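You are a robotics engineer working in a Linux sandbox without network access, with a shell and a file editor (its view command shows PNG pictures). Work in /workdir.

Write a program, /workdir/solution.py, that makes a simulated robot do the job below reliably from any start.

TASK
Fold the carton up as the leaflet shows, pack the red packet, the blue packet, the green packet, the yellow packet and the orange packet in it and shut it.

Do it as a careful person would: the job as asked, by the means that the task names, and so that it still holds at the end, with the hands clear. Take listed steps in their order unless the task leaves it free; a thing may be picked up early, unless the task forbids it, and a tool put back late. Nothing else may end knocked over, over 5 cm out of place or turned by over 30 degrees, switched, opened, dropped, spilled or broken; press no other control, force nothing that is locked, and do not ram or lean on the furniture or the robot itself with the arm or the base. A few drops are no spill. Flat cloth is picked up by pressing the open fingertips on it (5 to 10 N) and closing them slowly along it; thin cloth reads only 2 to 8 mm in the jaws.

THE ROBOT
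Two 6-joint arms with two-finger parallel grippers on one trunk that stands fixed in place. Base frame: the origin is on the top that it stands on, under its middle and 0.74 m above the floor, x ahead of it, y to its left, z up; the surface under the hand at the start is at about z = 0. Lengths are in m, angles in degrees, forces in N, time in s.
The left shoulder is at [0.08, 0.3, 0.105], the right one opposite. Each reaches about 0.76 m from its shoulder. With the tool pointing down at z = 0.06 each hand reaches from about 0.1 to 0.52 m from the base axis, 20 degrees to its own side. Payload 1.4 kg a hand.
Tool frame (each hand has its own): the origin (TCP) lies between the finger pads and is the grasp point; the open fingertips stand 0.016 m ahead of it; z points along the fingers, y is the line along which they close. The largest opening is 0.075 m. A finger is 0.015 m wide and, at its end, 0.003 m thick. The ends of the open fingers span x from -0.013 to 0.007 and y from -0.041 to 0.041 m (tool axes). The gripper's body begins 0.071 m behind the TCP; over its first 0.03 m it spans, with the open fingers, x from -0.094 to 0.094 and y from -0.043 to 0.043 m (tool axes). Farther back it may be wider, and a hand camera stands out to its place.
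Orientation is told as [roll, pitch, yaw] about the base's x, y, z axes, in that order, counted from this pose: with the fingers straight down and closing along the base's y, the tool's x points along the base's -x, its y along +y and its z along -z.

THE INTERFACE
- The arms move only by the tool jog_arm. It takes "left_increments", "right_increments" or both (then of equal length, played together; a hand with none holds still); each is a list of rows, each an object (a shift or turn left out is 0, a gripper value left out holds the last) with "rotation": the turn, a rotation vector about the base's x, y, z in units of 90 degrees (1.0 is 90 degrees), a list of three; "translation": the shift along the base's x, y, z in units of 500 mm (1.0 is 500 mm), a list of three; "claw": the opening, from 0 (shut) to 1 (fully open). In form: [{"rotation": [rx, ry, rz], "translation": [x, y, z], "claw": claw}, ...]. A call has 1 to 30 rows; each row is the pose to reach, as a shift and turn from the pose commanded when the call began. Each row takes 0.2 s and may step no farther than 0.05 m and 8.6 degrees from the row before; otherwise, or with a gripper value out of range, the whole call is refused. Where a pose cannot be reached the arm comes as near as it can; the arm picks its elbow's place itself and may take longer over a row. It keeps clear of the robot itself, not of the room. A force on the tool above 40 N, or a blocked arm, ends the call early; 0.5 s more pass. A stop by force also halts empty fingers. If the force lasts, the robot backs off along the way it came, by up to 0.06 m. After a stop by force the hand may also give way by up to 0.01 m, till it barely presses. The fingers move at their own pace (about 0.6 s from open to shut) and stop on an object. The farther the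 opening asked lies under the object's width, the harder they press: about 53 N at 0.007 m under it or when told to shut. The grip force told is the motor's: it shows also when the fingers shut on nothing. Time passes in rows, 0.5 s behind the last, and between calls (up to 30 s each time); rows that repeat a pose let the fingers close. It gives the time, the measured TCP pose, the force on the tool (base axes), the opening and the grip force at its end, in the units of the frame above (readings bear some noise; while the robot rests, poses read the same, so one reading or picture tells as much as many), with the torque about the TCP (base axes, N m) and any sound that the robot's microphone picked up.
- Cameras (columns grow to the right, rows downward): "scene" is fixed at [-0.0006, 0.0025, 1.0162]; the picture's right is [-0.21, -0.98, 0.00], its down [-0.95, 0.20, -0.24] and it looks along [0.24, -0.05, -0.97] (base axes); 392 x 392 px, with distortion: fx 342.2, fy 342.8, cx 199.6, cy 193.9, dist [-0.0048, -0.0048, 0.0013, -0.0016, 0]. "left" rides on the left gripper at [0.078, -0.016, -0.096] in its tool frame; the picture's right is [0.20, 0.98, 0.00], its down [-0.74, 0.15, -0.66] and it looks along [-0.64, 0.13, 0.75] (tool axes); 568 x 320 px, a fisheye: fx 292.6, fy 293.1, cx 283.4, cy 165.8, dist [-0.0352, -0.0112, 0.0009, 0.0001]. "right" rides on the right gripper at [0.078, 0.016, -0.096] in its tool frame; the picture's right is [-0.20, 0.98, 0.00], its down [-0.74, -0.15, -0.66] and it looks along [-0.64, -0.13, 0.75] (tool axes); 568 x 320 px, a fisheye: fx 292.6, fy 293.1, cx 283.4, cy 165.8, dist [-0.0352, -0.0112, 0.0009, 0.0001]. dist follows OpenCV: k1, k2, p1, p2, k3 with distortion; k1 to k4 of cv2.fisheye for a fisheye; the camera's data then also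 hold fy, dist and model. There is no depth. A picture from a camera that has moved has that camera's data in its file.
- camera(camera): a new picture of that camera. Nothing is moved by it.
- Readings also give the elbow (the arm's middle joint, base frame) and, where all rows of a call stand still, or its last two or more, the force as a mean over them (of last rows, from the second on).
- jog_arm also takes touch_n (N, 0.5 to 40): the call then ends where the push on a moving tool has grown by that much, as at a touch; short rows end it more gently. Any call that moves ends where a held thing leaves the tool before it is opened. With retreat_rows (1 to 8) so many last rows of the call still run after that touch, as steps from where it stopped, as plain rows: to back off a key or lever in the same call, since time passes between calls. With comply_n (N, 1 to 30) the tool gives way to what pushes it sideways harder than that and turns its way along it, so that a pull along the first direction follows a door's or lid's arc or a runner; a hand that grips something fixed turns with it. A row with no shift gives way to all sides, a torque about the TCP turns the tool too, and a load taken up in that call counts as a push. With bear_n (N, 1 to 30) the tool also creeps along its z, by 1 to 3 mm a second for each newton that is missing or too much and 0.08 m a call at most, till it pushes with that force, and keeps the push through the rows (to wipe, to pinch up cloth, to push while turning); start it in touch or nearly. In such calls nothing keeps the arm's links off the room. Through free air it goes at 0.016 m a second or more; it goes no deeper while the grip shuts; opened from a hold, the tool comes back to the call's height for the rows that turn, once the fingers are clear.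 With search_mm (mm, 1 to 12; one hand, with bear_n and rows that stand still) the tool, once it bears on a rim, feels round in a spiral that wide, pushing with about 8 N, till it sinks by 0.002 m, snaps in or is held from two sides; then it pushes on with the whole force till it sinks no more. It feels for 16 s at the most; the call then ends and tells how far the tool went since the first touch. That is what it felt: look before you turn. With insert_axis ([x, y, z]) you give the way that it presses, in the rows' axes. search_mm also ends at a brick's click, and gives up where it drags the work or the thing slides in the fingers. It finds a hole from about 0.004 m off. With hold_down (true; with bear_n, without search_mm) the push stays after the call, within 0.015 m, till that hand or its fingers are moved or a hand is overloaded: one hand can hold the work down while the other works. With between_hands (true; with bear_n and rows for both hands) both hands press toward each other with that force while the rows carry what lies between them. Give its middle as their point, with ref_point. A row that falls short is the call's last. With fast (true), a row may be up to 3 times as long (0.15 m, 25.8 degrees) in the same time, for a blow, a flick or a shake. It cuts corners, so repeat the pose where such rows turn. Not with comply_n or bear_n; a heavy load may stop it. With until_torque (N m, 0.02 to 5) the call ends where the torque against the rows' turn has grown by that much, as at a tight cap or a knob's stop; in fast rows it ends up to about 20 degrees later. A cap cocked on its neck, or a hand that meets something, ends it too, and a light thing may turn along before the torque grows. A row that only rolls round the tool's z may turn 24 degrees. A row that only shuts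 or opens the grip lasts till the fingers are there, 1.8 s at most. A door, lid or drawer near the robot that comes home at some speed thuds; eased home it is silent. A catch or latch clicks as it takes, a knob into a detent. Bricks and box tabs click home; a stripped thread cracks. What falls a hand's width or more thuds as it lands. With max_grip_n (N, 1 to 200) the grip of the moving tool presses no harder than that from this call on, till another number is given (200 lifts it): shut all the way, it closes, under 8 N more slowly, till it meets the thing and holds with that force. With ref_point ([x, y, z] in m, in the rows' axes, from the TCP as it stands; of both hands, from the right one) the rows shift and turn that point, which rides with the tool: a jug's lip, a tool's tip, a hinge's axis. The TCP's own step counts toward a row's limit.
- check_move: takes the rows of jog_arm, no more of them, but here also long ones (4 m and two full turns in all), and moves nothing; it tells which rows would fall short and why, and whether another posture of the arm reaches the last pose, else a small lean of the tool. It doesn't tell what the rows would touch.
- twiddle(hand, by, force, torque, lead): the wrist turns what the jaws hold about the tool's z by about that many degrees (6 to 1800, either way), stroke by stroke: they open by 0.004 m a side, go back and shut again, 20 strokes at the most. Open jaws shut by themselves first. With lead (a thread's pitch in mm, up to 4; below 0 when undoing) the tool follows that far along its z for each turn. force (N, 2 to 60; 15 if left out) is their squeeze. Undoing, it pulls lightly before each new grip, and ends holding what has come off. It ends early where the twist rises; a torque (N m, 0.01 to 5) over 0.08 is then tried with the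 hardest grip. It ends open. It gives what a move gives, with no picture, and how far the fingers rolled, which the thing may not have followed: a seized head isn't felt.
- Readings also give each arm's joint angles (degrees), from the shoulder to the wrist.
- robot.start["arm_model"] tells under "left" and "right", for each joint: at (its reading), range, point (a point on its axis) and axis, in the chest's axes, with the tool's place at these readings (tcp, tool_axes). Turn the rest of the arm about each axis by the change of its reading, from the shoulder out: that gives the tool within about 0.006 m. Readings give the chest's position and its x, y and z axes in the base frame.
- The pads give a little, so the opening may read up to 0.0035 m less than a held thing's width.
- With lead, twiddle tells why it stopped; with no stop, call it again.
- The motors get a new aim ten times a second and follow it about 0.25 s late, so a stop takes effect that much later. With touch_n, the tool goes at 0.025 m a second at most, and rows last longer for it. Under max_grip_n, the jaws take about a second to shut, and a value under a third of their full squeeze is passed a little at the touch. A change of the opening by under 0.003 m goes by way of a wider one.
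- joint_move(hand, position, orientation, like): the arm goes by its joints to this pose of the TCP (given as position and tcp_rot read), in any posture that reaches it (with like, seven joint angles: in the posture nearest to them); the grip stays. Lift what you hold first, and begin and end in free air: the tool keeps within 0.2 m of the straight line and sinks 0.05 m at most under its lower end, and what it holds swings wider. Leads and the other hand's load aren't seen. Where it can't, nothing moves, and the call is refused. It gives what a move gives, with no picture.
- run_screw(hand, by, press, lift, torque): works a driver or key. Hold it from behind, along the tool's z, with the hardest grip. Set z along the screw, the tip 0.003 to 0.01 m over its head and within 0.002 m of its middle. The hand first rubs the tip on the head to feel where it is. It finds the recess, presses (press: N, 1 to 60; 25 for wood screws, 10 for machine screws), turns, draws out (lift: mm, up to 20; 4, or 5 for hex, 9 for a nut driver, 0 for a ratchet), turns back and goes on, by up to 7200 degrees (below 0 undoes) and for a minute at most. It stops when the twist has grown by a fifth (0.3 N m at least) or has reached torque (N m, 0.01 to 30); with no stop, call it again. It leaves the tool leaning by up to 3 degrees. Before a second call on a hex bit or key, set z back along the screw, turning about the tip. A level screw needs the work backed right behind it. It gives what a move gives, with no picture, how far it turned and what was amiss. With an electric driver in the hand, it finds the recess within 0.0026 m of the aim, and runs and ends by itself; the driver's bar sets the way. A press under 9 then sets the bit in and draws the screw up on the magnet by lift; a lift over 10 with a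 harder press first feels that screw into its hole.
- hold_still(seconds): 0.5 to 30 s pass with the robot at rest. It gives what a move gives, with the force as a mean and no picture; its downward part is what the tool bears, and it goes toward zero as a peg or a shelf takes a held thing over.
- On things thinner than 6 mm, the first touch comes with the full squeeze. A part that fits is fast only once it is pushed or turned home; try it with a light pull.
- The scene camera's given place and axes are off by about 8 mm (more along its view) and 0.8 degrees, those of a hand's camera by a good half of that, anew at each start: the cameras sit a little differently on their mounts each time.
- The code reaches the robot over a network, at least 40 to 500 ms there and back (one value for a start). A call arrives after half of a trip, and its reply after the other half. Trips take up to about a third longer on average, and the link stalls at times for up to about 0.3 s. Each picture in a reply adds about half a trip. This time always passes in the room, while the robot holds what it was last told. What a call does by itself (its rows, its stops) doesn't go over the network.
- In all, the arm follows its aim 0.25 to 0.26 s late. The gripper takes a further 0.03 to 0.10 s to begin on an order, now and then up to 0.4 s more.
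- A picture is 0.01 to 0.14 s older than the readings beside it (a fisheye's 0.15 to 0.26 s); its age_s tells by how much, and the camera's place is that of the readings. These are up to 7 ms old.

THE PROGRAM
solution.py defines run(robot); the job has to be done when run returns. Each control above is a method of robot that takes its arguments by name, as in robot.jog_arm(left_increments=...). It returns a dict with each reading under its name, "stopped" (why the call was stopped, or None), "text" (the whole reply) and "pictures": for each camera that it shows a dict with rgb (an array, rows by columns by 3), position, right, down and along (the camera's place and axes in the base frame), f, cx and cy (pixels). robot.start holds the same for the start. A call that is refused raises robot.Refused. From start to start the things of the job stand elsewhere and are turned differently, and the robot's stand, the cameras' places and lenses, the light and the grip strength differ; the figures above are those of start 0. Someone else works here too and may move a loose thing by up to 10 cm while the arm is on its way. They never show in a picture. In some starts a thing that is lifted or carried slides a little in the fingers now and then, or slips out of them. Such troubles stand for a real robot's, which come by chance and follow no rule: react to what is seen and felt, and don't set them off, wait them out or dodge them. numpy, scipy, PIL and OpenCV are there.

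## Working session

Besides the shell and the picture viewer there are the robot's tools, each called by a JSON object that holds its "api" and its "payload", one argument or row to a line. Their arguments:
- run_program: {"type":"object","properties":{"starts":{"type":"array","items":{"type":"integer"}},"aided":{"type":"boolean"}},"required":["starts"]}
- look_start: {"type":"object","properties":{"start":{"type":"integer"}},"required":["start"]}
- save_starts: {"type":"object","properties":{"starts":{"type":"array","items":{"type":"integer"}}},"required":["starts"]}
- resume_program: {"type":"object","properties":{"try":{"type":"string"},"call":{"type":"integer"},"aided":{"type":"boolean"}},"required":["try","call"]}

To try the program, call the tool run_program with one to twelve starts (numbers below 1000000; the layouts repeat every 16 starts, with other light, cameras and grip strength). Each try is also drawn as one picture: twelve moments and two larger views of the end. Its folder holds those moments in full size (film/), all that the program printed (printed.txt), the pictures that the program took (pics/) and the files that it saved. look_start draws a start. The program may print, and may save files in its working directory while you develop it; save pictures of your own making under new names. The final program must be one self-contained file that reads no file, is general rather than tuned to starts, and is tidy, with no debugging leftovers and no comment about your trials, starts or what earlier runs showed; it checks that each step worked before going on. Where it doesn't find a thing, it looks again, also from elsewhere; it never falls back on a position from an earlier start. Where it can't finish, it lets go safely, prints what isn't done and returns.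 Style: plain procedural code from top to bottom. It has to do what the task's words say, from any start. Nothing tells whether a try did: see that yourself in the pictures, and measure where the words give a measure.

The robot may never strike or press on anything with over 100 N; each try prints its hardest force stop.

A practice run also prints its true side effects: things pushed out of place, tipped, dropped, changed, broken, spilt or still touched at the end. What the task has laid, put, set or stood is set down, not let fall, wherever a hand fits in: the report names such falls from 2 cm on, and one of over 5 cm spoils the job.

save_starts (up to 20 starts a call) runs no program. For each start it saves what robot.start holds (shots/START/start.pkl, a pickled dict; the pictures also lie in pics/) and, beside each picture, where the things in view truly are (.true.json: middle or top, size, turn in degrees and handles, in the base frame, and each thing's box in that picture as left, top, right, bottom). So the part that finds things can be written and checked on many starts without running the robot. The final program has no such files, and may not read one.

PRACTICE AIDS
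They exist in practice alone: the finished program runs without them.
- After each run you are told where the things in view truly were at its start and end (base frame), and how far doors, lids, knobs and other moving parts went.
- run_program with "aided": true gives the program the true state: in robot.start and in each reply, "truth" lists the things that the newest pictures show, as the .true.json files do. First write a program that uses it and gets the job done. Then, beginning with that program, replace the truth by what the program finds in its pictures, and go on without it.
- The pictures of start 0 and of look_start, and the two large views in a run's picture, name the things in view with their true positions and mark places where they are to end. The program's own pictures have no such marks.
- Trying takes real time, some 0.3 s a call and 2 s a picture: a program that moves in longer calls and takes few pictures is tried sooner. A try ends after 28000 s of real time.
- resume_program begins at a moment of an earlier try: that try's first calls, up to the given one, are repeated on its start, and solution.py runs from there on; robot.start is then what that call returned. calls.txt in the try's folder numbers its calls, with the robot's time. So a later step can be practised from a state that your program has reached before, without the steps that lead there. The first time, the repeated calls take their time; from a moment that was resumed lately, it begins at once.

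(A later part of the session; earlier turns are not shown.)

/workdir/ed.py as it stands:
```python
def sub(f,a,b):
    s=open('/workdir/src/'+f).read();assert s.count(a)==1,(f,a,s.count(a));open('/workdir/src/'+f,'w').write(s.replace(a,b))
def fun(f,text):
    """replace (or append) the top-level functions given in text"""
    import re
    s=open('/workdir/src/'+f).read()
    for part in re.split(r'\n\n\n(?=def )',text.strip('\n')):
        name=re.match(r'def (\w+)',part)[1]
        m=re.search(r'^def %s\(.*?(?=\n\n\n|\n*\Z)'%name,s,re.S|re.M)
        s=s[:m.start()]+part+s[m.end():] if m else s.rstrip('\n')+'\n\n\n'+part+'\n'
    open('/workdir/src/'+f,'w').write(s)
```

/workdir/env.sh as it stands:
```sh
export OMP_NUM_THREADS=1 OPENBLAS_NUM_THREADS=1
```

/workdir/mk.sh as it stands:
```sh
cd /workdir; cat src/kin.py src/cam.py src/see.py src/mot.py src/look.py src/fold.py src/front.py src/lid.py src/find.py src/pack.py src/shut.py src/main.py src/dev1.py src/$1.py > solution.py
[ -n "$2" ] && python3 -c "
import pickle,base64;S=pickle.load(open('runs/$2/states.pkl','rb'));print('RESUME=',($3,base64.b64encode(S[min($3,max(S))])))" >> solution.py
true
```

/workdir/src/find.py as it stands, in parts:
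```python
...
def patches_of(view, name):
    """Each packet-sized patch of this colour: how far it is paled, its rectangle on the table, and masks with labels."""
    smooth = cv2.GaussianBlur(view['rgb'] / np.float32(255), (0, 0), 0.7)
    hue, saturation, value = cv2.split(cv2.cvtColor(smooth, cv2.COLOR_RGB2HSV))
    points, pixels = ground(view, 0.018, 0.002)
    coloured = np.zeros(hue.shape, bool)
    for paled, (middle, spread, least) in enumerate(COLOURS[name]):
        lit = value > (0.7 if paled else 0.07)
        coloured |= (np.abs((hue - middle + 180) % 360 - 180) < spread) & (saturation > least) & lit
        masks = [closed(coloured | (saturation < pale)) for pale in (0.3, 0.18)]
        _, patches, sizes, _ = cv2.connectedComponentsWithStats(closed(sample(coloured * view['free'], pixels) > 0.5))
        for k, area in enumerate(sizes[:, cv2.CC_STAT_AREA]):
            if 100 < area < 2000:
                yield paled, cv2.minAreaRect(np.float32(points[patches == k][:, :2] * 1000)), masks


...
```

```bash
cd /workdir && . ./env.sh && python3 - <<'E'
from ed import *
sub('find.py','"""Each packet-sized patch of this colour: how far it is paled, its rectangle on the table, and masks with labels."""','"""For each packet-sized patch of this colour: how pale it is, its rectangle, and masks that take in its label."""')
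E
cat src/fold.py src/front.py; sh mk.sh e0
```

```text
# ---------------------------------------------------------------- the side walls and the ears
def between(A, B, share):
    R = turn(share * turn_vector(B[:3, :3] @ A[:3, :3].T)) @ A[:3, :3]
    return frame(R, A[:3, 3] * (1 - share) + B[:3, 3] * share)


def lies_at(goal, far, turned):
    return all(np.less(apart(carton(), goal), (far, turned)))


def slide_blank(goal):
    """Slide the blank by its flat lid, under a fingertip of each hand."""
    box, ways = carton(), {}
    for hand in HANDS:
        at = lambda site, z: spot(site, hand, 138, 76, z, 27, -5)
        way = apply(at(goal, 3), TIP) - apply(at(box, 3), TIP)
        force = 4.5 * way / (np.linalg.norm(way) + 0.004) + (0, 0, -5)
        ways[hand] = [pose(at(box, 75), 0, pace=0.04), pose(at(box, 16)), pose(at(box, 4), force=(0, 0, -5), rows=4),
                      pose(force=force),
                      *(pose(at(between(box, goal, k), 4), force=force, pace=0.01) for k in (0.35, 0.7, 1.08)),
                      pose(rows=2), pose(at(goal, 8), rows=2), pose(at(goal, 70))]
    move(**ways)
    expect_at(goal, 14)


def place_blank(far=0.025, aside=0.027):
    """Bring the blank square between the arms, on the side of the table where its lid had room."""
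    side = world.setdefault('free side', apply(carton(), (0.12, 0, 0))[1])
    goal = placed(0.178, np.clip(side, -aside, aside), 0)
    lies_well = lambda: lies_at(goal, far, 6) and abs(carton()[1, 3]) < aside + 0.014

    def check():
        inspect('left')
        return lies_well()

    if not lies_well():
        attempt('placing the blank', lambda: slide_blank(goal), check, 6)


def hold_down(site, hand, x=0, y=36, lean=32, press=16):
    at = lambda z: spot(site, hand, x, y, z, lean)
    return [pose(at(70), 0, pace=0.04), pose(at(16)), pose(at(5), rows=4), pose(force=(0, 0, -press), rows=3, lead=0)]


def lift_side(hand, goal, press, lift, height):
    """Press a finger square against the side wall's edge and carry it up, so that it stays a little open."""
    box, start = carton(), bend(hand + ' side')

    def arc(angle, press, lift=0, out=0, rows=3):
        c, s = cos_sin(angle)
        T = spot(box, hand, 0, 96.5 + (45 + out) * c, 0.5 + (45 + out) * s, 5 - 0.3 * angle, 0, finger=37.5)
        return pose(T, 1, toward(box, hand, 0, -press * c, lift - 0.7 * press * s), rows=rows)

    def backing(press):
        return pose(force=toward(box, hand, 0, 0.4 * press, -20))

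    beside = arc(0, 0, out=8)['aim']
    holder = backing(0) if arms[other(hand)]['force'].any() else hold_down(box, other(hand), 0, 42, 38, 20)
    move(**{other(hand): holder, hand: [above(beside, 0.06, 1), above(beside, 0.014), arc(0, 0, -6, 6, 4), pose()]})
    rise = [arc(angle, press, min(lift, angle / 5)) for angle in range(0, goal, 4)]
    move(**{other(hand): backing(press), hand: [arc(0, press, -6, rows=5), pose(), *rise]})
    for angle in range(goal, goal + 20, 3):
        if astray(hand) > 0.045:
            raise Trouble('the finger slid off the edge')
        if tip(hand)[2] < height:
            move(**{hand: arc(angle, press, lift, rows=2)})
    rest(2)
    expect(hand + ' side', max(start, 0.8 * (goal - 17)))
    move(**{other(hand): backing(0),
            hand: [arc(0.8 * goal, press / 2), arc(0.6 * goal, 0), arc(0.6 * goal, 0, out=14)]})


def fold_side(hand, goal=148):
    """Get under the lifted side wall and push it well past upright, since it springs back."""
    box, start = carton(), bend(hand + ' side')
    at = lambda y, z: spot(box, hand, 0, y, z, 38, -6, finger=37.5)

    def place(angle, off=1.5):
        c, s = cos_sin(angle)
        y, z = (96.5 + 45 * c + off * s, 1.5 + 45 * s - off * c) - 8 * np.array(cos_sin(max(angle, 52)))
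        return y, max(z, 5.5)

    def arc(angle):
        c, s = cos_sin(angle)
        push = np.interp(angle - start, (0, 15, 70), (1, 3.5, 5.5)) + np.interp(angle, (goal - 20, goal), (0, 5))
        force = toward(box, hand, 0, -push * s, push * min(c, 0.6))
        return pose(at(*place(angle)), force=force, finger=37.5 * SIDE[hand], rows=2)

    y, z = place(start, 6)
    if not arms[other(hand)]['force'].any():
        move(**{other(hand): hold_down(box, other(hand)), hand: pose(at(y + 20, 70), 1, pace=0.04)})
    move(**{hand: [pose(at(y + 18, z + 10), 1, rows=3), pose(at(y + 14, z), rows=3), pose(at(y, z), rows=3)]})
    move(**{hand: [arc(angle) for angle in np.arange(start + 4, 100, 10)]})
    expect(hand + ' side', max(start, 45), 15)
    if astray(hand) > 0.02:
        raise Trouble('the finger stuck under the wall')
    move(**{hand: [arc(angle) for angle in np.linspace(106, goal, 5)]})
    rest(4)
    move(**{hand: [pose(at(69, 32), rows=3), pose(at(88, 65), rows=3)],
            other(hand): [pose(), pose(), *raised(other(hand))]})
    for name, angle in (('side', 85), ('front ear', -12), ('back ear', -12)):
        expect(f'{hand} {name}', angle, 8)


def raise_side(hand):
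    name = hand + ' side'

    def step():
        place_blank()
        if bend(name) < 4:
            lift_side(hand, 24, 19, 2.5, 0.0155)
        if bend(name) < 13:
            lift_side(hand, 42, 12, 3, 0.027)
        fold_side(hand)

    attempt(f'raising the {name} wall', step, lambda: bent(hand, 80, name, hand + ' front ear', hand + ' back ear'), 8)


def fold_ear(hand, name):
    """Take an ear loosely between the fingers and twist it round its corner while the other hand holds the base."""
    place_blank(aside=0.015 if name == 'right front ear' else 0.027)
    box, s, end, start = carton(), SIDE[hand], 1 if 'back' in name else -1, max(bend(name), 0.6 * bend(name))

    def at(angle, z=24, askew=0):
        site = box @ hinged((end * 63.2, s * 99, 24), (0, s * 0.05, 1), -end * s * angle)
        return spot(site, hand, end * 100, 99, z, 0, -20, 180 * (end < 0) - end * askew)

    askew = max(0, 20 - start)
    move(**{other(hand): hold_down(box, other(hand), 0, 42, 30, 14),
            hand: [pose(at(start, 70, askew), 0.6, pace=0.04), pose(), pose(), pose(at(start, askew=askew))]})
    twist = [pose(at(angle)) for angle in np.linspace(start + askew, 155, 10)[1:]]
    move(**{hand: [pose(at(start + askew), 0.06, rows=4), *twist]})
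    rest(3)
    move(**{hand: [pose(at(angle)) for angle in (135, 115, 95)] + [pose(claw=0.25, rows=2), pose(at(95, 70))],
            other(hand): [pose()] * 3 + raised(other(hand))})
    expect(name, 88)


def fold_ears():
    for hand in HANDS:
        for name in (hand + ' back ear', hand + ' front ear'):
            attempt('folding the ' + name, lambda: fold_ear(hand, name), lambda: bent(hand, 78, name))


# ---------------------------------------------------------------- the front wall
CROSSWISE = placed(0.23, -0.01, -90)
LOCKED = {'front': 89.4, 'top': 85, 'inner': 94, 'left side': 89, 'right side': 89,
          'left front ear': 90, 'right front ear': 90}
UNLOCKED = {'front': (25, 25, 25, 50, 50, 50, 50, 70),
            'top': (2, 20, 42, 20, 55, 55, 65, 70),
            'inner': (0, 10, 2, 10, 15, 45, 70, 85)}


def facing(box):
    """The carton's frame as the hands work on it from its front (left hand) and its back (right hand)."""
    return box @ frame(rz(np.pi / 2))


def nose_down(box, degrees):
    return box @ hinged((-66.5, 0, 1.5), (0, -1, 0), degrees)


def profile(*links):
    """y and z, seen from the side, of the end of links (length, angle) that start at a crease of the base."""
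    return (66.5, 1.5) + sum(length * np.array(cos_sin(angle)) for length, angle in links)


def front_is_flat():
    return bend('front') < 17 and bend('top') + bend('inner') < 18


def swing_box():
    """Take the left wall and slide the box round, its lid in the air; tipping it on the way bends the front wall up."""
    box, midway = carton(), placed(0.225, -0.032, -44)
    at = lambda site, z=22: spot(site, 'left', 0, 99, z, 1, -8)
    slide = lambda A, B: [pose(at(nose_down(between(A, B, k), 13))) for k in np.linspace(0, 1, 5)]
    move(left=[pose(at(box, 70), 0.5, pace=0.04), pose(at(box)), pose(claw=0, rows=3), pose(rows=2)],
         right=parked('right'))
    if front_is_flat():
        move(left=slide(box, midway) + [pose(at(nose_down(midway, a)), force=(0, 0, -a / 12)) for a in (25, 40, 55)])
        rest(3)
        move(left=[pose(at(nose_down(midway, a))) for a in (40, 25)])
        expect('front', 24)
        box = midway
    goal = CROSSWISE @ placed(0, 0, -2)
    move(left=slide(box, goal) + [pose(at(goal), rows=3), pose(), pose(claw=0.4, rows=3), pose(), pose(at(goal, 70))])
    expect_at(CROSSWISE)
    for name in ('base', 'back', 'lid'):
        expect(name, 1.5, 3)


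def turn_crosswise():
    lies_well = lambda: lies_at(CROSSWISE, 0.03, 10) and not front_is_flat()

    def check():
        inspect('left', ['front'])
        return lies_well()

    if not lies_well():
        attempt('turning the carton', swing_box, check)


def on_inner(wall, over, along, off=0):
    """y and z of a point on the inner wall, which stands at the angle over to the front wall; off counts outward."""
    return profile((45, wall), (6.8, wall + min(over, 90)), (along, wall + over), (off, wall + over - 90))


def crease_top():
    """Take the inner wall between the fingers and bend it round one fingertip at the front wall's upper crease."""
    turn_crosswise()
    site, start = facing(carton()), bend('front')

    def at(wall, lean, gap, out=0, lift=0):
        c, s = cos_sin(lean)
        y, z = on_inner(wall, 0, -12, -2 - lift) + out * np.array((s, c))
        return pose(spot(site, 'left', 48, y, z, lean, -15, finger=-gap / 2), gap / 75)

    entry = lambda along: pose(spot(site, 'left', 48, *on_inner(start, 0, along, -4), 52, -15), 0.45)
    move(right=hold_down(site, 'right', -15, 48, 42, 20),
         left=[above(entry(62)['aim'], 0.08, 0.45), entry(62), entry(10), at(28, 48, 26, lift=4)])
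    move(left=[at(30, 30, 24), at(22, 5, 24), at(14, -15, 24), at(8, -28, 22)])
    rest(3)
    move(left=[at(16, -5, 24), at(22, 10, 30), at(22, 10, 30, 62)], right=[pose(), pose(), *raised('right')])
    for name, angle in (('front', 26), ('top', 35), ('inner', 2)):
        expect(name, angle)


def roll_front():
    """Push the front wall up and the inner wall over the ears, till a finger stands on each side of the two."""
    site, wall, over = facing(carton()), bend('front'), bend('top') + bend('inner')

    def behind(wall, over, along=31, off=3):
        y, z = on_inner(wall, over, along, off)
        total = wall + over
        gap = np.interp(total, (125, 170), (0, 1)) * max(0, np.interp(total, (208, 240), (96, 78)) - y)
        T = spot(site, 'left', 48, y, z, np.interp(total, (80, 130, 210), (40, 30, 3)), finger=-gap / 2)
        return pose(T, gap / 75, (0, 0, -np.interp(total, (110, 150, 190, 250), (0, 2, 7, 4))), rows=2)

    def astride(wall, off=2, along=32, lean=50, gap=55, down=0):
        T = spot(site, 'left', 48, *profile((along, wall), (off, 0)), lean, finger=gap / 2)
        return pose(T, gap / 75, (0, 0, -down), rows=2)

    if wall < 42 or wall + over < 100:
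        stages = [(22, 55), (35, 62), (50, 64), (64, 66), (76, 70), (84, 80),
                  (86, 95), (87, 108), (87, 120), (87, 135), (88, 150)]
        way = [behind(wall, over, 60, 20), behind(wall, over, off=10),
               *(behind(*stage) for stage in stages if sum(stage) > wall + over)]
    else:
        way = [astride(wall, 55, 40), astride(wall, 6), astride(75), astride(90), astride(90, 2, 33, 30, 45, 2),
               astride(90, 3, 30, 15, 42, 6), astride(90, 6, 22, 3, 37, 5)]
    move(right=hold_down(site, 'right', -15, 48, 42, 24), left=[above(way[0]['aim'], 0.1, way[0]['claw']), *way[:2]])
    move(left=way[2:])
    rest(1)


def latch_front():
    """Squeeze the two walls and rock the grip inward till the tabs click into the base, and once more to seat them."""
    box = carton()

    def at(y, z, lean, gap, down=2, twist=0, rows=3):
        T = spot(facing(box), 'left', 48, y, z, lean)
        return pose(T, gap / 75, (0, 0, -down), rows=rows, torque=twist * box[:3, 1])

    move(left=at(58, 20, 0, 28), right=raised('right') + [parked('right')])
    move(left=[at(60, 18, -10, 22, 2, 0.2), at(62, 19, -10, 15, 2, 0.4)])
    for gap in (6, 6, 5, 4, 5):
        last = world['clicked']
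        move(left=[at(63, 22, -3, 12), at(64, 24, 3, 11), at(64, 24, 3, gap, 2, -0.2)])
        move(left=[at(64, 23, 0, gap, 10, 0.3, 2), at(65, 22, -12, gap + 2.5, 16, 0.8, 5)])
        if last:
            rest(2)
            break
    move(left=[at(63, 20, -4, 18, 0), at(66, 20, 0, 75, 0, rows=5), at(66, 80, 0, 75, 0)])
    expect_at(box, 10)


def close_front():
    def step():
        if bend('top') + bend('inner') < 18:
            crease_top()
            inspect('left', ['front', 'top'])
        turn_crosswise()
        roll_front()
        latch_front()

    def check():
        if world['clicked']:
            for name, angle in LOCKED.items():
                expect(name, angle, 0.5)
        inspect('left', shapes=None if world['clicked'] else UNLOCKED)
        return world['clicked']

    world['clicked'] = False
    attempt('locking the front wall', step, check, 6)
```

{"api": "run_program", "payload": {
  "starts": [400,401,402,403,405,407,408,409,411,412,413,415],
  "aided": true
}}

```text
start 400: the program ran to its end; ended at 882 s after 336 calls; force stops 0; side effects: none; picture: runs/081_start400/film.png
truly, at the start (base frame, m): carton middle [0.17, -0.045, 0.002], turned -119.0 degrees; red packet middle [0.272, 0.208, 0.019], turned 167.0 degrees; carton inside top [0.172, -0.046, 0.003], turned -119.0 degrees; blue packet middle [0.343, 0.248, 0.018], turned 167.0 degrees; green packet middle [0.297, 0.315, 0.019], turned 167.0 degrees; yellow packet middle [0.265, -0.42, 0.018], turned 93.0 degrees; orange packet middle [0.343, -0.375, 0.018], turned 93.0 degrees; left order board middle [0.314, 0.255, 0.005], turned 77.0 degrees; carton lid flap middle [0.391, -0.169, 0.002], turned to 0.0 degrees (shut 90.0, open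 0.0); right order board middle [0.304, -0.398, 0.005], turned 3.0 degrees; carton right lid wing middle [0.271, -0.226, 0.002], turned to 0.0 degrees (shut 90.0, open 0.0); carton lid middle [0.322, -0.13, 0.002], turned to -0.0 degrees (shut 90.0, open 0.0); carton back wall middle [0.248, -0.089, 0.002], turned to -0.0 degrees (shut 90.0, open 0.0); carton left lid wing middle [0.377, -0.036, 0.002], turned to 0.0 degrees (shut 90.0, open 0.0); orange t-shirt middle [0.411, 0.579, 0.035], its own corners (two of the hem, then the upper outer ends) [[0.383, 0.545, 0.006], [0.394, 0.603, 0.005], [0.379, 0.665, 0.005], [0.448, 0.531, 0.005]], the middle of its top edge [0.427, 0.635, 0.026], 20% lying open; blue washing tub middle [0.4, 0.58, 0.035], turned -90.0 degrees
truly, at the end (base frame, m): left order board middle [0.314, 0.255, 0.005], turned 77.0 degrees; right order board middle [0.304, -0.398, 0.005], turned 3.0 degrees; carton wall top middle [0.265, 0.085, 0.047], turned to 82.8 degrees (shut 90.0, open 0.0); carton front wall middle [0.265, 0.088, 0.024], turned to 89.4 degrees (shut 90.0, open 0.0); carton inner wall middle [0.266, 0.081, 0.025], turned to 96.3 degrees (shut 90.0, open 0.0); carton back wall middle [0.281, -0.045, 0.024], turned to 87.4 degrees (shut 90.0, open 0.0); carton lid middle [0.274, 0.015, 0.043], turned to 95.6 degrees (shut 90.0, open 0.0); carton left side middle [0.369, 0.034, 0.024], turned to 90.3 degrees (shut 90.0, open 0.0); carton right side middle [0.177, 0.01, 0.024], turned to 89.8 degrees (shut 90.0, open 0.0); carton right lid wing middle [0.183, 0.006, 0.026], turned to 92.0 degrees (shut 90.0, open 0.0); orange t-shirt middle [0.411, 0.579, 0.035], its own corners (two of the hem, then the upper outer ends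) [[0.383, 0.545, 0.006], [0.394, 0.603, 0.005], [0.379, 0.665, 0.005], [0.448, 0.531, 0.005]], the middle of its top edge [0.427, 0.635, 0.026], 20% lying open; blue washing tub middle [0.4, 0.58, 0.035], turned -90.0 degrees; dish cloth middle [0.116, 0.594, 0.0], its own corners [[-0.011, 0.724, 0.001], [-0.016, 0.475, 0.001], [0.237, 0.468, 0.001], [0.241, 0.717, 0.001]], 100% lying open; carton leaflet middle [0.607, 0.024, 0.133], turned -92.0 degrees
truly, parts that move: carton lid flap turns from 90 (shut) to 0 (open) degrees: 0 at the start, -19.6 to 113.2 on the way, 83.9 at the end; carton right lid wing turns from 90 (shut) to 0 (open) degrees: 0 at the start, 0 to 156.6 on the way, 92 at the end; carton lid turns from 90 (shut) to 0 (open) degrees: -0 at the start, -0.9 to 95.6 on the way, 95.6 at the end; carton back wall turns from 90 (shut) to 0 (open) degrees: -0 at the start, -1.2 to 90.6 on the way, 87.4 at the end; carton left lid wing turns from 90 (shut) to 0 (open) degrees: 0 at the start, 0 to 158.2 on the way, 93.8 at the end; carton left side turns from 90 (shut) to 0 (open) degrees: 0 at the start, 0 to 148 on the way, 90.3 at the end; carton left front ear turns from 90 (shut) to 0 (open) degrees: -0 at the start, -33.4 to 153.9 on the way, 89.6 at the end; carton left back ear turns from 90 (shut) to 0 (open) degrees: 0 at the start, -33.4 to 153.7 on the way, 89.4 at the end

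start 401: the program ran to its end; ended at 843 s after 344 calls; force stops 0; side effects: none; picture: runs/081_start401/film.png
truly, at the start (base frame, m): carton middle [0.185, -0.067, 0.002], turned -95.0 degrees; red packet middle [0.277, 0.331, 0.019], turned 22.0 degrees; carton inside top [0.187, -0.067, 0.003], turned -95.0 degrees; blue packet middle [0.242, 0.258, 0.018], turned 22.0 degrees; green packet middle [0.318, 0.229, 0.019], turned 22.0 degrees; yellow packet middle [0.325, -0.398, 0.018], turned 168.0 degrees; orange packet middle [0.302, -0.312, 0.018], turned 168.0 degrees; right order board middle [0.314, -0.355, 0.005], turned 78.0 degrees; carton right lid wing middle [0.351, -0.19, 0.002], turned to 0.0 degrees (shut 90.0, open 0.0); left order board middle [0.27, 0.269, 0.005], turned -68.0 degrees; carton right back ear middle [0.263, -0.193, 0.002], turned to 0.0 degrees (shut 90.0, open 0.0); carton lid flap middle [0.437, -0.089, 0.002], turned to 0.0 degrees (shut 90.0, open 0.0); carton lid middle [0.358, -0.082, 0.002], turned to -0.0 degrees (shut 90.0, open 0.0); carton right side middle [0.175, -0.185, 0.002], turned to 0.0 degrees (shut 90.0, open 0.0); carton leaflet middle [0.573, 0.071, 0.133], turned -97.0 degrees; carton back wall middle [0.274, -0.074, 0.002], turned to -0.0 degrees (shut 90.0, open 0.0)
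truly, at the end (base frame, m): left order board middle [0.27, 0.269, 0.005], turned -68.0 degrees; right order board middle [0.314, -0.355, 0.005], turned 78.0 degrees; carton wall top middle [0.264, 0.087, 0.047], turned to 80.8 degrees (shut 90.0, open 0.0); carton front wall middle [0.263, 0.09, 0.024], turned to 89.4 degrees (shut 90.0, open 0.0); carton inner wall middle [0.264, 0.083, 0.026], turned to 98.2 degrees (shut 90.0, open 0.0); carton back wall middle [0.276, -0.044, 0.024], turned to 87.4 degrees (shut 90.0, open 0.0); carton lid middle [0.27, 0.017, 0.043], turned to 95.6 degrees (shut 90.0, open 0.0); carton left side middle [0.366, 0.033, 0.024], turned to 90.4 degrees (shut 90.0, open 0.0); carton right side middle [0.174, 0.015, 0.024], turned to 89.7 degrees (shut 90.0, open 0.0); carton right lid wing middle [0.179, 0.01, 0.026], turned to 93.0 degrees (shut 90.0, open 0.0); orange t-shirt middle [0.411, 0.579, 0.035], its own corners (two of the hem, then the upper outer ends) [[0.383, 0.545, 0.006], [0.394, 0.603, 0.005], [0.379, 0.665, 0.005], [0.448, 0.531, 0.005]], the middle of its top edge [0.427, 0.635, 0.026], 20% lying open; blue washing tub middle [0.4, 0.58, 0.035], turned -90.0 degrees; dish cloth middle [0.116, 0.594, 0.0], its own corners [[-0.011, 0.724, 0.001], [-0.016, 0.475, 0.001], [0.237, 0.468, 0.001], [0.241, 0.717, 0.001]], 100% lying open; carton leaflet middle [0.573, 0.071, 0.133], turned -97.0 degrees; grey post middle [0.395, 0.44, -0.162], turned 90.0 degrees; white basket divider middle [0.337, 0.47, -0.181], turned -90.0 degrees
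truly, parts that move: carton right lid wing turns from 90 (shut) to 0 (open) degrees: 0 at the start, 0 to 157.7 on the way, 93 at the end; carton right back ear turns from 90 (shut) to 0 (open) degrees: 0 at the start, -28.9 to 153.8 on the way, 89.6 at the end; carton lid flap turns from 90 (shut) to 0 (open) degrees: 0 at the start, -20.2 to 113 on the way, 83.9 at the end; carton lid turns from 90 (shut) to 0 (open) degrees: -0 at the start, -1 to 95.6 on the way, 95.6 at the end; carton right side turns from 90 (shut) to 0 (open) degrees: 0 at the start, 0 to 147 on the way, 89.7 at the end; carton back wall turns from 90 (shut) to 0 (open) degrees: -0 at the start, -0.9 to 90.6 on the way, 87.4 at the end; carton left back ear turns from 90 (shut) to 0 (open) degrees: 0 at the start, -37 to 153.2 on the way, 89.5 at the end; carton left front ear turns from 90 (shut) to 0 (open) degrees: -0 at the start, -37.1 to 153.2 on the way, 89.6 at the end

start 402: the program ran to its end; ended at 836 s after 353 calls; force stops 0; side effects: none; picture: runs/081_start402/film.png
truly, at the start (base frame, m): carton middle [0.186, -0.055, 0.002], turned -77.0 degrees; red packet middle [0.377, 0.264, 0.019], turned -55.0 degrees; carton inside top [0.188, -0.055, 0.003], turned -77.0 degrees; blue packet middle [0.298, 0.282, 0.018], turned -55.0 degrees; green packet middle [0.287, 0.201, 0.019], turned -55.0 degrees; yellow packet middle [0.268, -0.389, 0.018], turned 110.0 degrees; orange packet middle [0.33, -0.324, 0.018], turned 110.0 degrees; left order board middle [0.315, 0.257, 0.005], turned -145.0 degrees; right order board middle [0.299, -0.357, 0.005], turned 20.0 degrees; carton right lid wing middle [0.382, -0.122, 0.002], turned to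 0.0 degrees (shut 90.0, open 0.0); carton right back ear middle [0.299, -0.152, 0.002], turned to 0.0 degrees (shut 90.0, open 0.0); carton left lid wing middle [0.334, 0.09, 0.002], turned to 0.0 degrees (shut 90.0, open 0.0); carton right side middle [0.212, -0.171, 0.002], turned to 0.0 degrees (shut 90.0, open 0.0); carton leaflet middle [0.577, -0.096, 0.133], turned -92.0 degrees; carton left back ear middle [0.246, 0.08, 0.002], turned to 0.0 degrees (shut 90.0, open 0.0); orange t-shirt middle [0.411, 0.579, 0.035], its own corners (two of the hem, then the upper outer ends) [[0.383, 0.545, 0.006], [0.394, 0.603, 0.005], [0.379, 0.665, 0.005], [0.448, 0.531, 0.005]], the middle of its top edge [0.427, 0.635, 0.026], 20% lying open
truly, at the end (base frame, m): left order board middle [0.315, 0.257, 0.005], turned -145.0 degrees; right order board middle [0.299, -0.357, 0.005], turned 20.0 degrees; carton wall top middle [0.256, 0.083, 0.047], turned to 82.7 degrees (shut 90.0, open 0.0); carton front wall middle [0.256, 0.086, 0.024], turned to 89.4 degrees (shut 90.0, open 0.0); carton inner wall middle [0.257, 0.079, 0.025], turned to 96.3 degrees (shut 90.0, open 0.0); carton back wall middle [0.271, -0.048, 0.024], turned to 87.4 degrees (shut 90.0, open 0.0); carton lid middle [0.264, 0.012, 0.043], turned to 95.5 degrees (shut 90.0, open 0.0); carton left side middle [0.359, 0.03, 0.024], turned to 90.3 degrees (shut 90.0, open 0.0); carton right side middle [0.167, 0.009, 0.024], turned to 89.7 degrees (shut 90.0, open 0.0); carton right lid wing middle [0.173, 0.004, 0.027], turned to 93.0 degrees (shut 90.0, open 0.0); orange t-shirt middle [0.411, 0.579, 0.035], its own corners (two of the hem, then the upper outer ends) [[0.383, 0.545, 0.006], [0.394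, 0.603, 0.005], [0.379, 0.665, 0.005], [0.448, 0.531, 0.005]], the middle of its top edge [0.427, 0.635, 0.026], 20% lying open; blue washing tub middle [0.4, 0.58, 0.035], turned -90.0 degrees; dish cloth middle [0.116, 0.594, 0.0], its own corners [[-0.011, 0.724, 0.001], [-0.016, 0.475, 0.001], [0.237, 0.468, 0.001], [0.241, 0.717, 0.001]], 100% lying open; carton leaflet middle [0.577, -0.096, 0.133], turned -92.0 degrees
truly, parts that move: carton right lid wing turns from 90 (shut) to 0 (open) degrees: 0 at the start, 0 to 157.2 on the way, 93 at the end; carton right back ear turns from 90 (shut) to 0 (open) degrees: 0 at the start, -29.6 to 152.3 on the way, 89.4 at the end; carton left lid wing turns from 90 (shut) to 0 (open) degrees: 0 at the start, 0 to 158.9 on the way, 94.1 at the end; carton right side turns from 90 (shut) to 0 (open) degrees: 0 at the start, 0 to 147.2 on the way, 89.7 at the end; carton left back ear turns from 90 (shut) to 0 (open) degrees: 0 at the start, -34.2 to 153 on the way, 89.5 at the end; carton left side turns from 90 (shut) to 0 (open) degrees: 0 at the start, 0 to 148.1 on the way, 90.3 at the end; carton left front ear turns from 90 (shut) to 0 (open) degrees: -0 at the start, -34.2 to 152.1 on the way, 89.6 at the end; carton back wall turns from 90 (shut) to 0 (open) degrees: -0 at the start, -0.9 to 90.6 on the way, 87.4 at the end

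start 403: the program ran to its end; ended at 838 s after 362 calls; force stops 0; side effects: none; picture: runs/081_start403/film.png
truly, at the start (base frame, m): carton middle [0.185, 0.024, 0.002], turned -78.0 degrees; red packet middle [0.404, 0.298, 0.019], turned -106.0 degrees; blue packet middle [0.368, 0.371, 0.018], turned -106.0 degrees; green packet middle [0.298, 0.329, 0.019], turned -106.0 degrees; yellow packet middle [0.288, -0.279, 0.018], turned -33.0 degrees; orange packet middle [0.277, -0.368, 0.018], turned -33.0 degrees; left order board middle [0.36, 0.342, 0.005], turned 164.0 degrees; right order board middle [0.282, -0.324, 0.005], turned -123.0 degrees; carton left lid wing middle [0.334, 0.167, 0.002], turned to 0.0 degrees (shut 90.0, open 0.0); carton left back ear middle [0.247, 0.159, 0.002], turned to 0.0 degrees (shut 90.0, open 0.0); carton lid flap middle [0.432, 0.076, 0.002], turned to 0.0 degrees (shut 90.0, open 0.0); carton lid middle [0.354, 0.06, 0.002], turned to -0.0 degrees (shut 90.0, open 0.0); carton right back ear middle [0.296, -0.074, 0.002], turned to 0.0 degrees (shut 90.0, open 0.0); carton right lid wing middle [0.379, -0.046, 0.002], turned to 0.0 degrees (shut 90.0, open 0.0); carton right side middle [0.209, -0.093, 0.002], turned to 0.0 degrees (shut 90.0, open 0.0); carton back wall middle [0.272, 0.042, 0.002], turned to -0.0 degrees (shut 90.0, open 0.0)
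truly, at the end (base frame, m): right order board middle [0.282, -0.324, 0.005], turned -123.0 degrees; left order board middle [0.36, 0.342, 0.005], turned 164.0 degrees; carton wall top middle [0.27, 0.077, 0.047], turned to 81.7 degrees (shut 90.0, open 0.0); carton front wall middle [0.27, 0.081, 0.024], turned to 89.4 degrees (shut 90.0, open 0.0); carton inner wall middle [0.271, 0.074, 0.025], turned to 97.3 degrees (shut 90.0, open 0.0); carton back wall middle [0.284, -0.053, 0.024], turned to 87.4 degrees (shut 90.0, open 0.0); carton lid middle [0.278, 0.007, 0.043], turned to 95.6 degrees (shut 90.0, open 0.0); carton left side middle [0.373, 0.024, 0.024], turned to 90.0 degrees (shut 90.0, open 0.0); carton right side middle [0.181, 0.004, 0.024], turned to 89.7 degrees (shut 90.0, open 0.0); carton right lid wing middle [0.187, -0.001, 0.026], turned to 91.7 degrees (shut 90.0, open 0.0); carton leaflet middle [0.635, -0.063, 0.133], turned -95.0 degrees; orange t-shirt middle [0.411, 0.679, 0.035], its own corners (two of the hem, then the upper outer ends) [[0.383, 0.645, 0.006], [0.394, 0.703, 0.005], [0.379, 0.765, 0.005], [0.448, 0.631, 0.005]], the middle of its top edge [0.427, 0.735, 0.026], 20% lying open; blue washing tub middle [0.4, 0.68, 0.035], turned -90.0 degrees
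truly, parts that move: carton left lid wing turns from 90 (shut) to 0 (open) degrees: 0 at the start, 0 to 157.9 on the way, 93.4 at the end; carton left back ear turns from 90 (shut) to 0 (open) degrees: 0 at the start, -29.3 to 151.5 on the way, 89.5 at the end; carton lid flap turns from 90 (shut) to 0 (open) degrees: 0 at the start, -19.7 to 111.9 on the way, 84 at the end; carton lid turns from 90 (shut) to 0 (open) degrees: -0 at the start, -0.7 to 95.6 on the way, 95.6 at the end; carton right back ear turns from 90 (shut) to 0 (open) degrees: 0 at the start, -29.5 to 153 on the way, 89.7 at the end; carton right lid wing turns from 90 (shut) to 0 (open) degrees: 0 at the start, 0 to 156 on the way, 91.7 at the end; carton right side turns from 90 (shut) to 0 (open) degrees: 0 at the start, 0 to 147.1 on the way, 89.7 at the end; carton back wall turns from 90 (shut) to 0 (open) degrees: -0 at the start, -0.9 to 90.6 on the way, 87.4 at the end

start 405: the program ran to its end; ended at 875 s after 365 calls; force stops 0; side effects: none; picture: runs/081_start405/film.png
truly, at the start (base frame, m): carton middle [0.155, -0.106, 0.002], turned -102.0 degrees; red packet middle [0.398, 0.291, 0.019], turned -25.0 degrees; carton inside top [0.157, -0.106, 0.003], turned -102.0 degrees; blue packet middle [0.321, 0.266, 0.018], turned -25.0 degrees; green packet middle [0.352, 0.191, 0.019], turned -25.0 degrees; yellow packet middle [0.243, -0.435, 0.018], turned 124.0 degrees; orange packet middle [0.287, -0.357, 0.018], turned 124.0 degrees; left order board middle [0.348, 0.254, 0.005], turned -115.0 degrees; carton right lid wing middle [0.305, -0.248, 0.002], turned to 0.0 degrees (shut 90.0, open 0.0); carton lid flap middle [0.403, -0.158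, 0.002], turned to 0.0 degrees (shut 90.0, open 0.0); carton lid middle [0.325, -0.141, 0.002], turned to -0.0 degrees (shut 90.0, open 0.0); right order board middle [0.265, -0.396, 0.005], turned 34.0 degrees; carton right back ear middle [0.218, -0.241, 0.002], turned to 0.0 degrees (shut 90.0, open 0.0); carton back wall middle [0.243, -0.124, 0.002], turned to -0.0 degrees (shut 90.0, open 0.0); carton left lid wing middle [0.35, -0.036, 0.002], turned to 0.0 degrees (shut 90.0, open 0.0); orange t-shirt middle [0.411, 0.579, 0.035], its own corners (two of the hem, then the upper outer ends) [[0.383, 0.545, 0.006], [0.394, 0.603, 0.005], [0.379, 0.665, 0.005], [0.448, 0.531, 0.005]], the middle of its top edge [0.427, 0.635, 0.026], 20% lying open
truly, at the end (base frame, m): right order board middle [0.265, -0.396, 0.005], turned 34.0 degrees; left order board middle [0.348, 0.254, 0.005], turned -115.0 degrees; carton wall top middle [0.254, 0.085, 0.047], turned to 82.4 degrees (shut 90.0, open 0.0); carton front wall middle [0.254, 0.088, 0.024], turned to 89.4 degrees (shut 90.0, open 0.0); carton inner wall middle [0.255, 0.081, 0.025], turned to 96.7 degrees (shut 90.0, open 0.0); carton back wall middle [0.269, -0.045, 0.024], turned to 87.4 degrees (shut 90.0, open 0.0); carton lid middle [0.262, 0.015, 0.043], turned to 95.4 degrees (shut 90.0, open 0.0); carton left side middle [0.357, 0.033, 0.024], turned to 89.8 degrees (shut 90.0, open 0.0); carton right side middle [0.165, 0.011, 0.024], turned to 89.7 degrees (shut 90.0, open 0.0); carton right lid wing middle [0.171, 0.007, 0.027], turned to 92.9 degrees (shut 90.0, open 0.0); orange t-shirt middle [0.411, 0.579, 0.035], its own corners (two of the hem, then the upper outer ends) [[0.383, 0.545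, 0.006], [0.394, 0.603, 0.005], [0.379, 0.665, 0.005], [0.448, 0.531, 0.005]], the middle of its top edge [0.427, 0.635, 0.026], 20% lying open; blue washing tub middle [0.4, 0.58, 0.035], turned -90.0 degrees; dish cloth middle [0.116, 0.594, 0.0], its own corners [[-0.011, 0.724, 0.001], [-0.016, 0.475, 0.001], [0.237, 0.468, 0.001], [0.241, 0.717, 0.001]], 100% lying open; carton leaflet middle [0.622, 0.081, 0.133], turned -87.0 degrees
truly, parts that move: carton right lid wing turns from 90 (shut) to 0 (open) degrees: 0 at the start, 0 to 157.2 on the way, 92.9 at the end; carton lid flap turns from 90 (shut) to 0 (open) degrees: 0 at the start, -16.8 to 114.6 on the way, 84.2 at the end; carton lid turns from 90 (shut) to 0 (open) degrees: -0 at the start, -0.8 to 95.4 on the way, 95.4 at the end; carton right back ear turns from 90 (shut) to 0 (open) degrees: 0 at the start, -29.4 to 153.3 on the way, 89.6 at the end; carton back wall turns from 90 (shut) to 0 (open) degrees: -0 at the start, -1 to 90.6 on the way, 87.4 at the end; carton left lid wing turns from 90 (shut) to 0 (open) degrees: 0 at the start, 0 to 158.7 on the way, 93.9 at the end; carton left side turns from 90 (shut) to 0 (open) degrees: 0 at the start, 0 to 147.4 on the way, 89.8 at the end; carton left back ear turns from 90 (shut) to 0 (open) degrees: 0 at the start, -30.7 to 150.8 on the way, 89.5 at the end

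start 407: the program ran to its end; ended at 941 s after 354 calls; force stops 0; side effects: none; picture: runs/081_start407/film.png
truly, at the start (base frame, m): carton middle [0.213, -0.088, 0.002], turned -56.0 degrees; red packet middle [0.311, 0.195, 0.019], turned -168.0 degrees; blue packet middle [0.358, 0.261, 0.018], turned -168.0 degrees; green packet middle [0.288, 0.303, 0.019], turned -168.0 degrees; yellow packet middle [0.37, -0.449, 0.018], turned -115.0 degrees; orange packet middle [0.281, -0.452, 0.018], turned -115.0 degrees; left order board middle [0.329, 0.255, 0.005], turned 102.0 degrees; right order board middle [0.326, -0.451, 0.005], turned 155.0 degrees; carton left lid wing middle [0.299, 0.1, 0.002], turned to 0.0 degrees (shut 90.0, open 0.0); carton lid flap middle [0.423, 0.053, 0.002], turned to 0.0 degrees (shut 90.0, open 0.0); carton right front ear middle [0.203, -0.238, 0.002], turned to -0.0 degrees (shut 90.0, open 0.0); orange t-shirt middle [0.411, 0.579, 0.035], its own corners (two of the hem, then the upper outer ends) [[0.383, 0.545, 0.006], [0.394, 0.603, 0.005], [0.379, 0.665, 0.005], [0.448, 0.531, 0.005]], the middle of its top edge [0.427, 0.635, 0.026], 20% lying open; blue washing tub middle [0.4, 0.58, 0.035], turned -90.0 degrees; carton lid middle [0.357, 0.008, 0.002], turned to -0.0 degrees (shut 90.0, open 0.0); carton left back ear middle [0.22, 0.06, 0.002], turned to 0.0 degrees (shut 90.0, open 0.0); carton right side middle [0.279, -0.187, 0.002], turned to 0.0 degrees (shut 90.0, open 0.0)
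truly, at the end (base frame, m): left order board middle [0.329, 0.255, 0.005], turned 102.0 degrees; carton wall top middle [0.264, 0.083, 0.047], turned to 82.9 degrees (shut 90.0, open 0.0); right order board middle [0.326, -0.451, 0.005], turned 155.0 degrees; carton front wall middle [0.264, 0.087, 0.024], turned to 89.4 degrees (shut 90.0, open 0.0); carton inner wall middle [0.265, 0.08, 0.025], turned to 96.1 degrees (shut 90.0, open 0.0); carton back wall middle [0.281, -0.047, 0.024], turned to 87.4 degrees (shut 90.0, open 0.0); carton lid middle [0.273, 0.013, 0.043], turned to 95.5 degrees (shut 90.0, open 0.0); carton left side middle [0.368, 0.033, 0.024], turned to 89.9 degrees (shut 90.0, open 0.0); carton right side middle [0.176, 0.008, 0.024], turned to 89.7 degrees (shut 90.0, open 0.0); carton right lid wing middle [0.183, 0.003, 0.027], turned to 93.0 degrees (shut 90.0, open 0.0); orange t-shirt middle [0.411, 0.579, 0.035], its own corners (two of the hem, then the upper outer ends) [[0.383, 0.545, 0.006], [0.394, 0.603, 0.005], [0.379, 0.665, 0.005], [0.448, 0.531, 0.005]], the middle of its top edge [0.427, 0.635, 0.026], 20% lying open; blue washing tub middle [0.4, 0.58, 0.035], turned -90.0 degrees; dish cloth middle [0.116, 0.594, 0.0], its own corners [[-0.011, 0.724, 0.001], [-0.016, 0.475, 0.001], [0.237, 0.468, 0.001], [0.241, 0.717, 0.001]], 100% lying open; carton leaflet middle [0.63, -0.1, 0.133], turned -94.0 degrees
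truly, parts that move: carton left lid wing turns from 90 (shut) to 0 (open) degrees: 0 at the start, 0 to 157.2 on the way, 93.2 at the end; carton lid flap turns from 90 (shut) to 0 (open) degrees: 0 at the start, -17.6 to 110.6 on the way, 84.1 at the end; carton right front ear turns from 90 (shut) to 0 (open) degrees: -0 at the start, -30.8 to 154 on the way, 89.6 at the end; carton lid turns from 90 (shut) to 0 (open) degrees: -0 at the start, -0.8 to 95.5 on the way, 95.5 at the end; carton left back ear turns from 90 (shut) to 0 (open) degrees: 0 at the start, -32.4 to 153.8 on the way, 89.5 at the end; carton right side turns from 90 (shut) to 0 (open) degrees: 0 at the start, 0 to 147.4 on the way, 89.7 at the end; carton left side turns from 90 (shut) to 0 (open) degrees: 0 at the start, 0 to 147.8 on the way, 89.9 at the end; carton back wall turns from 90 (shut) to 0 (open) degrees: -0 at the start, -1.4 to 90.6 on the way, 87.4 at the end

start 408: the program ran to its end; ended at 897 s after 381 calls; force stops 0; side effects: none; picture: runs/081_start408/film.png
truly, at the start (base frame, m): carton middle [0.154, 0.001, 0.002], turned -99.0 degrees; red packet middle [0.332, 0.318, 0.019], turned -132.0 degrees; carton inside top [0.156, 0.001, 0.003], turned -99.0 degrees; blue packet middle [0.332, 0.399, 0.018], turned -132.0 degrees; green packet middle [0.251, 0.392, 0.019], turned -132.0 degrees; yellow packet middle [0.356, -0.241, 0.018], turned -30.0 degrees; orange packet middle [0.35, -0.33, 0.018], turned -30.0 degrees; right order board middle [0.353, -0.285, 0.005], turned -120.0 degrees; left order board middle [0.312, 0.377, 0.005], turned 138.0 degrees; carton right lid wing middle [0.31, -0.135, 0.002], turned to 0.0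 degrees (shut 90.0, open 0.0); carton left lid wing middle [0.346, 0.08, 0.002], turned to 0.0 degrees (shut 90.0, open 0.0); carton left back ear middle [0.261, 0.104, 0.002], turned to 0.0 degrees (shut 90.0, open 0.0); carton right back ear middle [0.222, -0.131, 0.002], turned to 0.0 degrees (shut 90.0, open 0.0); carton leaflet middle [0.61, 0.114, 0.133], turned -101.0 degrees; carton lid flap middle [0.404, -0.04, 0.002], turned to 0.0 degrees (shut 90.0, open 0.0); carton lid middle [0.325, -0.027, 0.002], turned to -0.0 degrees (shut 90.0, open 0.0)
truly, at the end (base frame, m): right order board middle [0.353, -0.285, 0.005], turned -120.0 degrees; left order board middle [0.312, 0.377, 0.005], turned 138.0 degrees; carton wall top middle [0.263, 0.087, 0.047], turned to 80.4 degrees (shut 90.0, open 0.0); carton front wall middle [0.262, 0.091, 0.024], turned to 89.4 degrees (shut 90.0, open 0.0); carton inner wall middle [0.263, 0.084, 0.026], turned to 98.5 degrees (shut 90.0, open 0.0); carton back wall middle [0.276, -0.043, 0.024], turned to 87.4 degrees (shut 90.0, open 0.0); carton lid middle [0.27, 0.017, 0.043], turned to 95.6 degrees (shut 90.0, open 0.0); carton left side middle [0.365, 0.034, 0.024], turned to 90.2 degrees (shut 90.0, open 0.0); carton right side middle [0.173, 0.014, 0.024], turned to 89.8 degrees (shut 90.0, open 0.0); carton right lid wing middle [0.179, 0.01, 0.026], turned to 92.5 degrees (shut 90.0, open 0.0); carton leaflet middle [0.61, 0.114, 0.133], turned -101.0 degrees; orange t-shirt middle [0.411, 0.679, 0.035], its own corners (two of the hem, then the upper outer ends) [[0.383, 0.645, 0.006], [0.394, 0.703, 0.005], [0.379, 0.765, 0.005], [0.448, 0.631, 0.005]], the middle of its top edge [0.427, 0.735, 0.026],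 20% lying open; blue washing tub middle [0.4, 0.68, 0.035], turned -90.0 degrees
truly, parts that move: carton right lid wing turns from 90 (shut) to 0 (open) degrees: 0 at the start, 0 to 156.9 on the way, 92.5 at the end; carton left lid wing turns from 90 (shut) to 0 (open) degrees: 0 at the start, 0 to 158.5 on the way, 93.8 at the end; carton left back ear turns from 90 (shut) to 0 (open) degrees: 0 at the start, -30.5 to 153.6 on the way, 89.4 at the end; carton right back ear turns from 90 (shut) to 0 (open) degrees: 0 at the start, -25.2 to 152.3 on the way, 89.7 at the end; carton lid flap turns from 90 (shut) to 0 (open) degrees: 0 at the start, -19.1 to 114.2 on the way, 84 at the end; carton lid turns from 90 (shut) to 0 (open) degrees: -0 at the start, -0.8 to 95.6 on the way, 95.6 at the end; carton left side turns from 90 (shut) to 0 (open) degrees: 0 at the start, 0 to 147.4 on the way, 90.2 at the end; carton left front ear turns from 90 (shut) to 0 (open) degrees: -0 at the start, -30.6 to 153.7 on the way, 89.6 at the end

start 409: the program ran to its end; ended at 1004 s after 371 calls; force stops 0; side effects: none; picture: runs/081_start409/film.png
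truly, at the start (base frame, m): carton middle [0.186, 0.096, 0.002], turned -120.0 degrees; red packet middle [0.124, 0.522, 0.019], turned 98.0 degrees; blue packet middle [0.187, 0.471, 0.018], turned 98.0 degrees; green packet middle [0.232, 0.538, 0.019], turned 98.0 degrees; yellow packet middle [0.326, -0.287, 0.018], turned 130.0 degrees; orange packet middle [0.361, -0.204, 0.018], turned 130.0 degrees; right order board middle [0.344, -0.246, 0.005], turned 40.0 degrees; carton left back ear middle [0.322, 0.156, 0.002], turned to 0.0 degrees (shut 90.0, open 0.0); carton leaflet middle [0.616, 0.262, 0.133], turned -82.0 degrees; carton left side middle [0.245, 0.2, 0.002], turned to 0.0 degrees (shut 90.0, open 0.0); carton left lid wing middle [0.393, 0.104, 0.002], turned to 0.0 degrees (shut 90.0, open 0.0); carton left front ear middle [0.165, 0.245, 0.002], turned to -0.0 degrees (shut 90.0, open 0.0); carton right lid wing middle [0.286, -0.085, 0.002], turned to 0.0 degrees (shut 90.0, open 0.0); carton lid flap middle [0.406, -0.028, 0.002], turned to 0.0 degrees (shut 90.0, open 0.0); carton back wall middle [0.264, 0.052, 0.002], turned to -0.0 degrees (shut 90.0, open 0.0); carton lid middle [0.337, 0.011, 0.002], turned to -0.0 degrees (shut 90.0, open 0.0)
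truly, at the end (base frame, m): right order board middle [0.348, -0.254, 0.005], turned 38.0 degrees; carton wall top middle [0.265, 0.082, 0.047], turned to 81.3 degrees (shut 90.0, open 0.0); carton front wall middle [0.265, 0.085, 0.024], turned to 89.4 degrees (shut 90.0, open 0.0); carton inner wall middle [0.266, 0.078, 0.025], turned to 97.7 degrees (shut 90.0, open 0.0); left order board middle [0.182, 0.501, 0.005], turned 8.0 degrees; carton back wall middle [0.283, -0.048, 0.024], turned to 87.4 degrees (shut 90.0, open 0.0); carton lid middle [0.275, 0.012, 0.044], turned to 95.2 degrees (shut 90.0, open 0.0); carton left side middle [0.369, 0.032, 0.024], turned to 90.3 degrees (shut 90.0, open 0.0); carton right side middle [0.178, 0.006, 0.024], turned to 89.7 degrees (shut 90.0, open 0.0); carton right lid wing middle [0.184, 0.002, 0.027], turned to 93.4 degrees (shut 90.0, open 0.0); carton leaflet middle [0.616, 0.262, 0.133], turned -82.0 degrees
truly, parts that move: carton left back ear turns from 90 (shut) to 0 (open) degrees: 0 at the start, -28.6 to 151.1 on the way, 89.5 at the end; carton left side turns from 90 (shut) to 0 (open) degrees: 0 at the start, 0 to 146.9 on the way, 90.3 at the end; carton left lid wing turns from 90 (shut) to 0 (open) degrees: 0 at the start, 0 to 158.9 on the way, 94.3 at the end; carton left front ear turns from 90 (shut) to 0 (open) degrees: -0 at the start, -28.6 to 151.1 on the way, 89.6 at the end; carton right lid wing turns from 90 (shut) to 0 (open) degrees: 0 at the start, 0 to 157.5 on the way, 93.4 at the end; carton lid flap turns from 90 (shut) to 0 (open) degrees: 0 at the start, -17.6 to 118.9 on the way, 84.5 at the end; carton back wall turns from 90 (shut) to 0 (open) degrees: -0 at the start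, -1.3 to 90.6 on the way, 87.4 at the end; carton lid turns from 90 (shut) to 0 (open) degrees: -0 at the start, -1.1 to 95.2 on the way, 95.2 at the end

start 411: the program ran to its end; ended at 865 s after 353 calls; force stops 0; side effects: none; picture: runs/081_start411/film.png
truly, at the start (base frame, m): carton middle [0.194, -0.05, 0.002], turned -86.0 degrees; red packet middle [0.275, 0.243, 0.019], turned 123.0 degrees; carton inside top [0.195, -0.049, 0.003], turned -86.0 degrees; blue packet middle [0.354, 0.223, 0.018], turned 123.0 degrees; green packet middle [0.367, 0.304, 0.019], turned 123.0 degrees; yellow packet middle [0.346, -0.395, 0.018], turned -164.0 degrees; orange packet middle [0.286, -0.329, 0.018], turned -164.0 degrees; left order board middle [0.338, 0.248, 0.005], turned 33.0 degrees; right order board middle [0.316, -0.362, 0.005], turned 106.0 degrees; carton right lid wing middle [0.376, -0.147, 0.002], turned to 0.0 degrees (shut 90.0, open 0.0); carton right back ear middle [0.29, -0.163, 0.002], turned to 0.0 degrees (shut 90.0, open 0.0); carton left lid wing middle [0.363, 0.07, 0.002], turned to 0.0 degrees (shut 90.0, open 0.0); carton right side middle [0.201, -0.168, 0.002], turned to 0.0 degrees (shut 90.0, open 0.0); carton left back ear middle [0.275, 0.075, 0.002], turned to 0.0 degrees (shut 90.0, open 0.0); carton leaflet middle [0.64, -0.144, 0.133], turned -87.0 degrees; carton lid middle [0.367, -0.039, 0.002], turned to -0.0 degrees (shut 90.0, open 0.0)
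truly, at the end (base frame, m): right order board middle [0.316, -0.362, 0.005], turned 106.0 degrees; left order board middle [0.341, 0.25, 0.005], turned 35.0 degrees; carton wall top middle [0.268, 0.086, 0.047], turned to 81.6 degrees (shut 90.0, open 0.0); carton front wall middle [0.268, 0.09, 0.024], turned to 89.4 degrees (shut 90.0, open 0.0); carton inner wall middle [0.268, 0.083, 0.025], turned to 97.4 degrees (shut 90.0, open 0.0); carton back wall middle [0.283, -0.044, 0.024], turned to 87.4 degrees (shut 90.0, open 0.0); carton lid middle [0.276, 0.016, 0.044], turned to 95.2 degrees (shut 90.0, open 0.0); carton left side middle [0.371, 0.035, 0.024], turned to 90.5 degrees (shut 90.0, open 0.0); carton right side middle [0.179, 0.012, 0.024], turned to 89.7 degrees (shut 90.0, open 0.0); carton right lid wing middle [0.185, 0.007, 0.027], turned to 92.3 degrees (shut 90.0, open 0.0); orange t-shirt middle [0.411, 0.579, 0.035], its own corners (two of the hem, then the upper outer ends) [[0.383, 0.545, 0.006], [0.394, 0.603, 0.005], [0.379, 0.665, 0.005], [0.448, 0.531, 0.005]], the middle of its top edge [0.427, 0.635, 0.026], 20% lying open; blue washing tub middle [0.4, 0.58, 0.035], turned -90.0 degrees; dish cloth middle [0.116, 0.594, 0.0], its own corners [[-0.011, 0.724, 0.001], [-0.016, 0.475, 0.001], [0.237, 0.468, 0.001], [0.241, 0.717, 0.001]], 100% lying open; grey post middle [0.395, 0.44, -0.162], turned 90.0 degrees; white basket divider middle [0.337, 0.47, -0.181], turned -90.0 degrees; carton leaflet middle [0.64, -0.144, 0.133], turned -87.0 degrees
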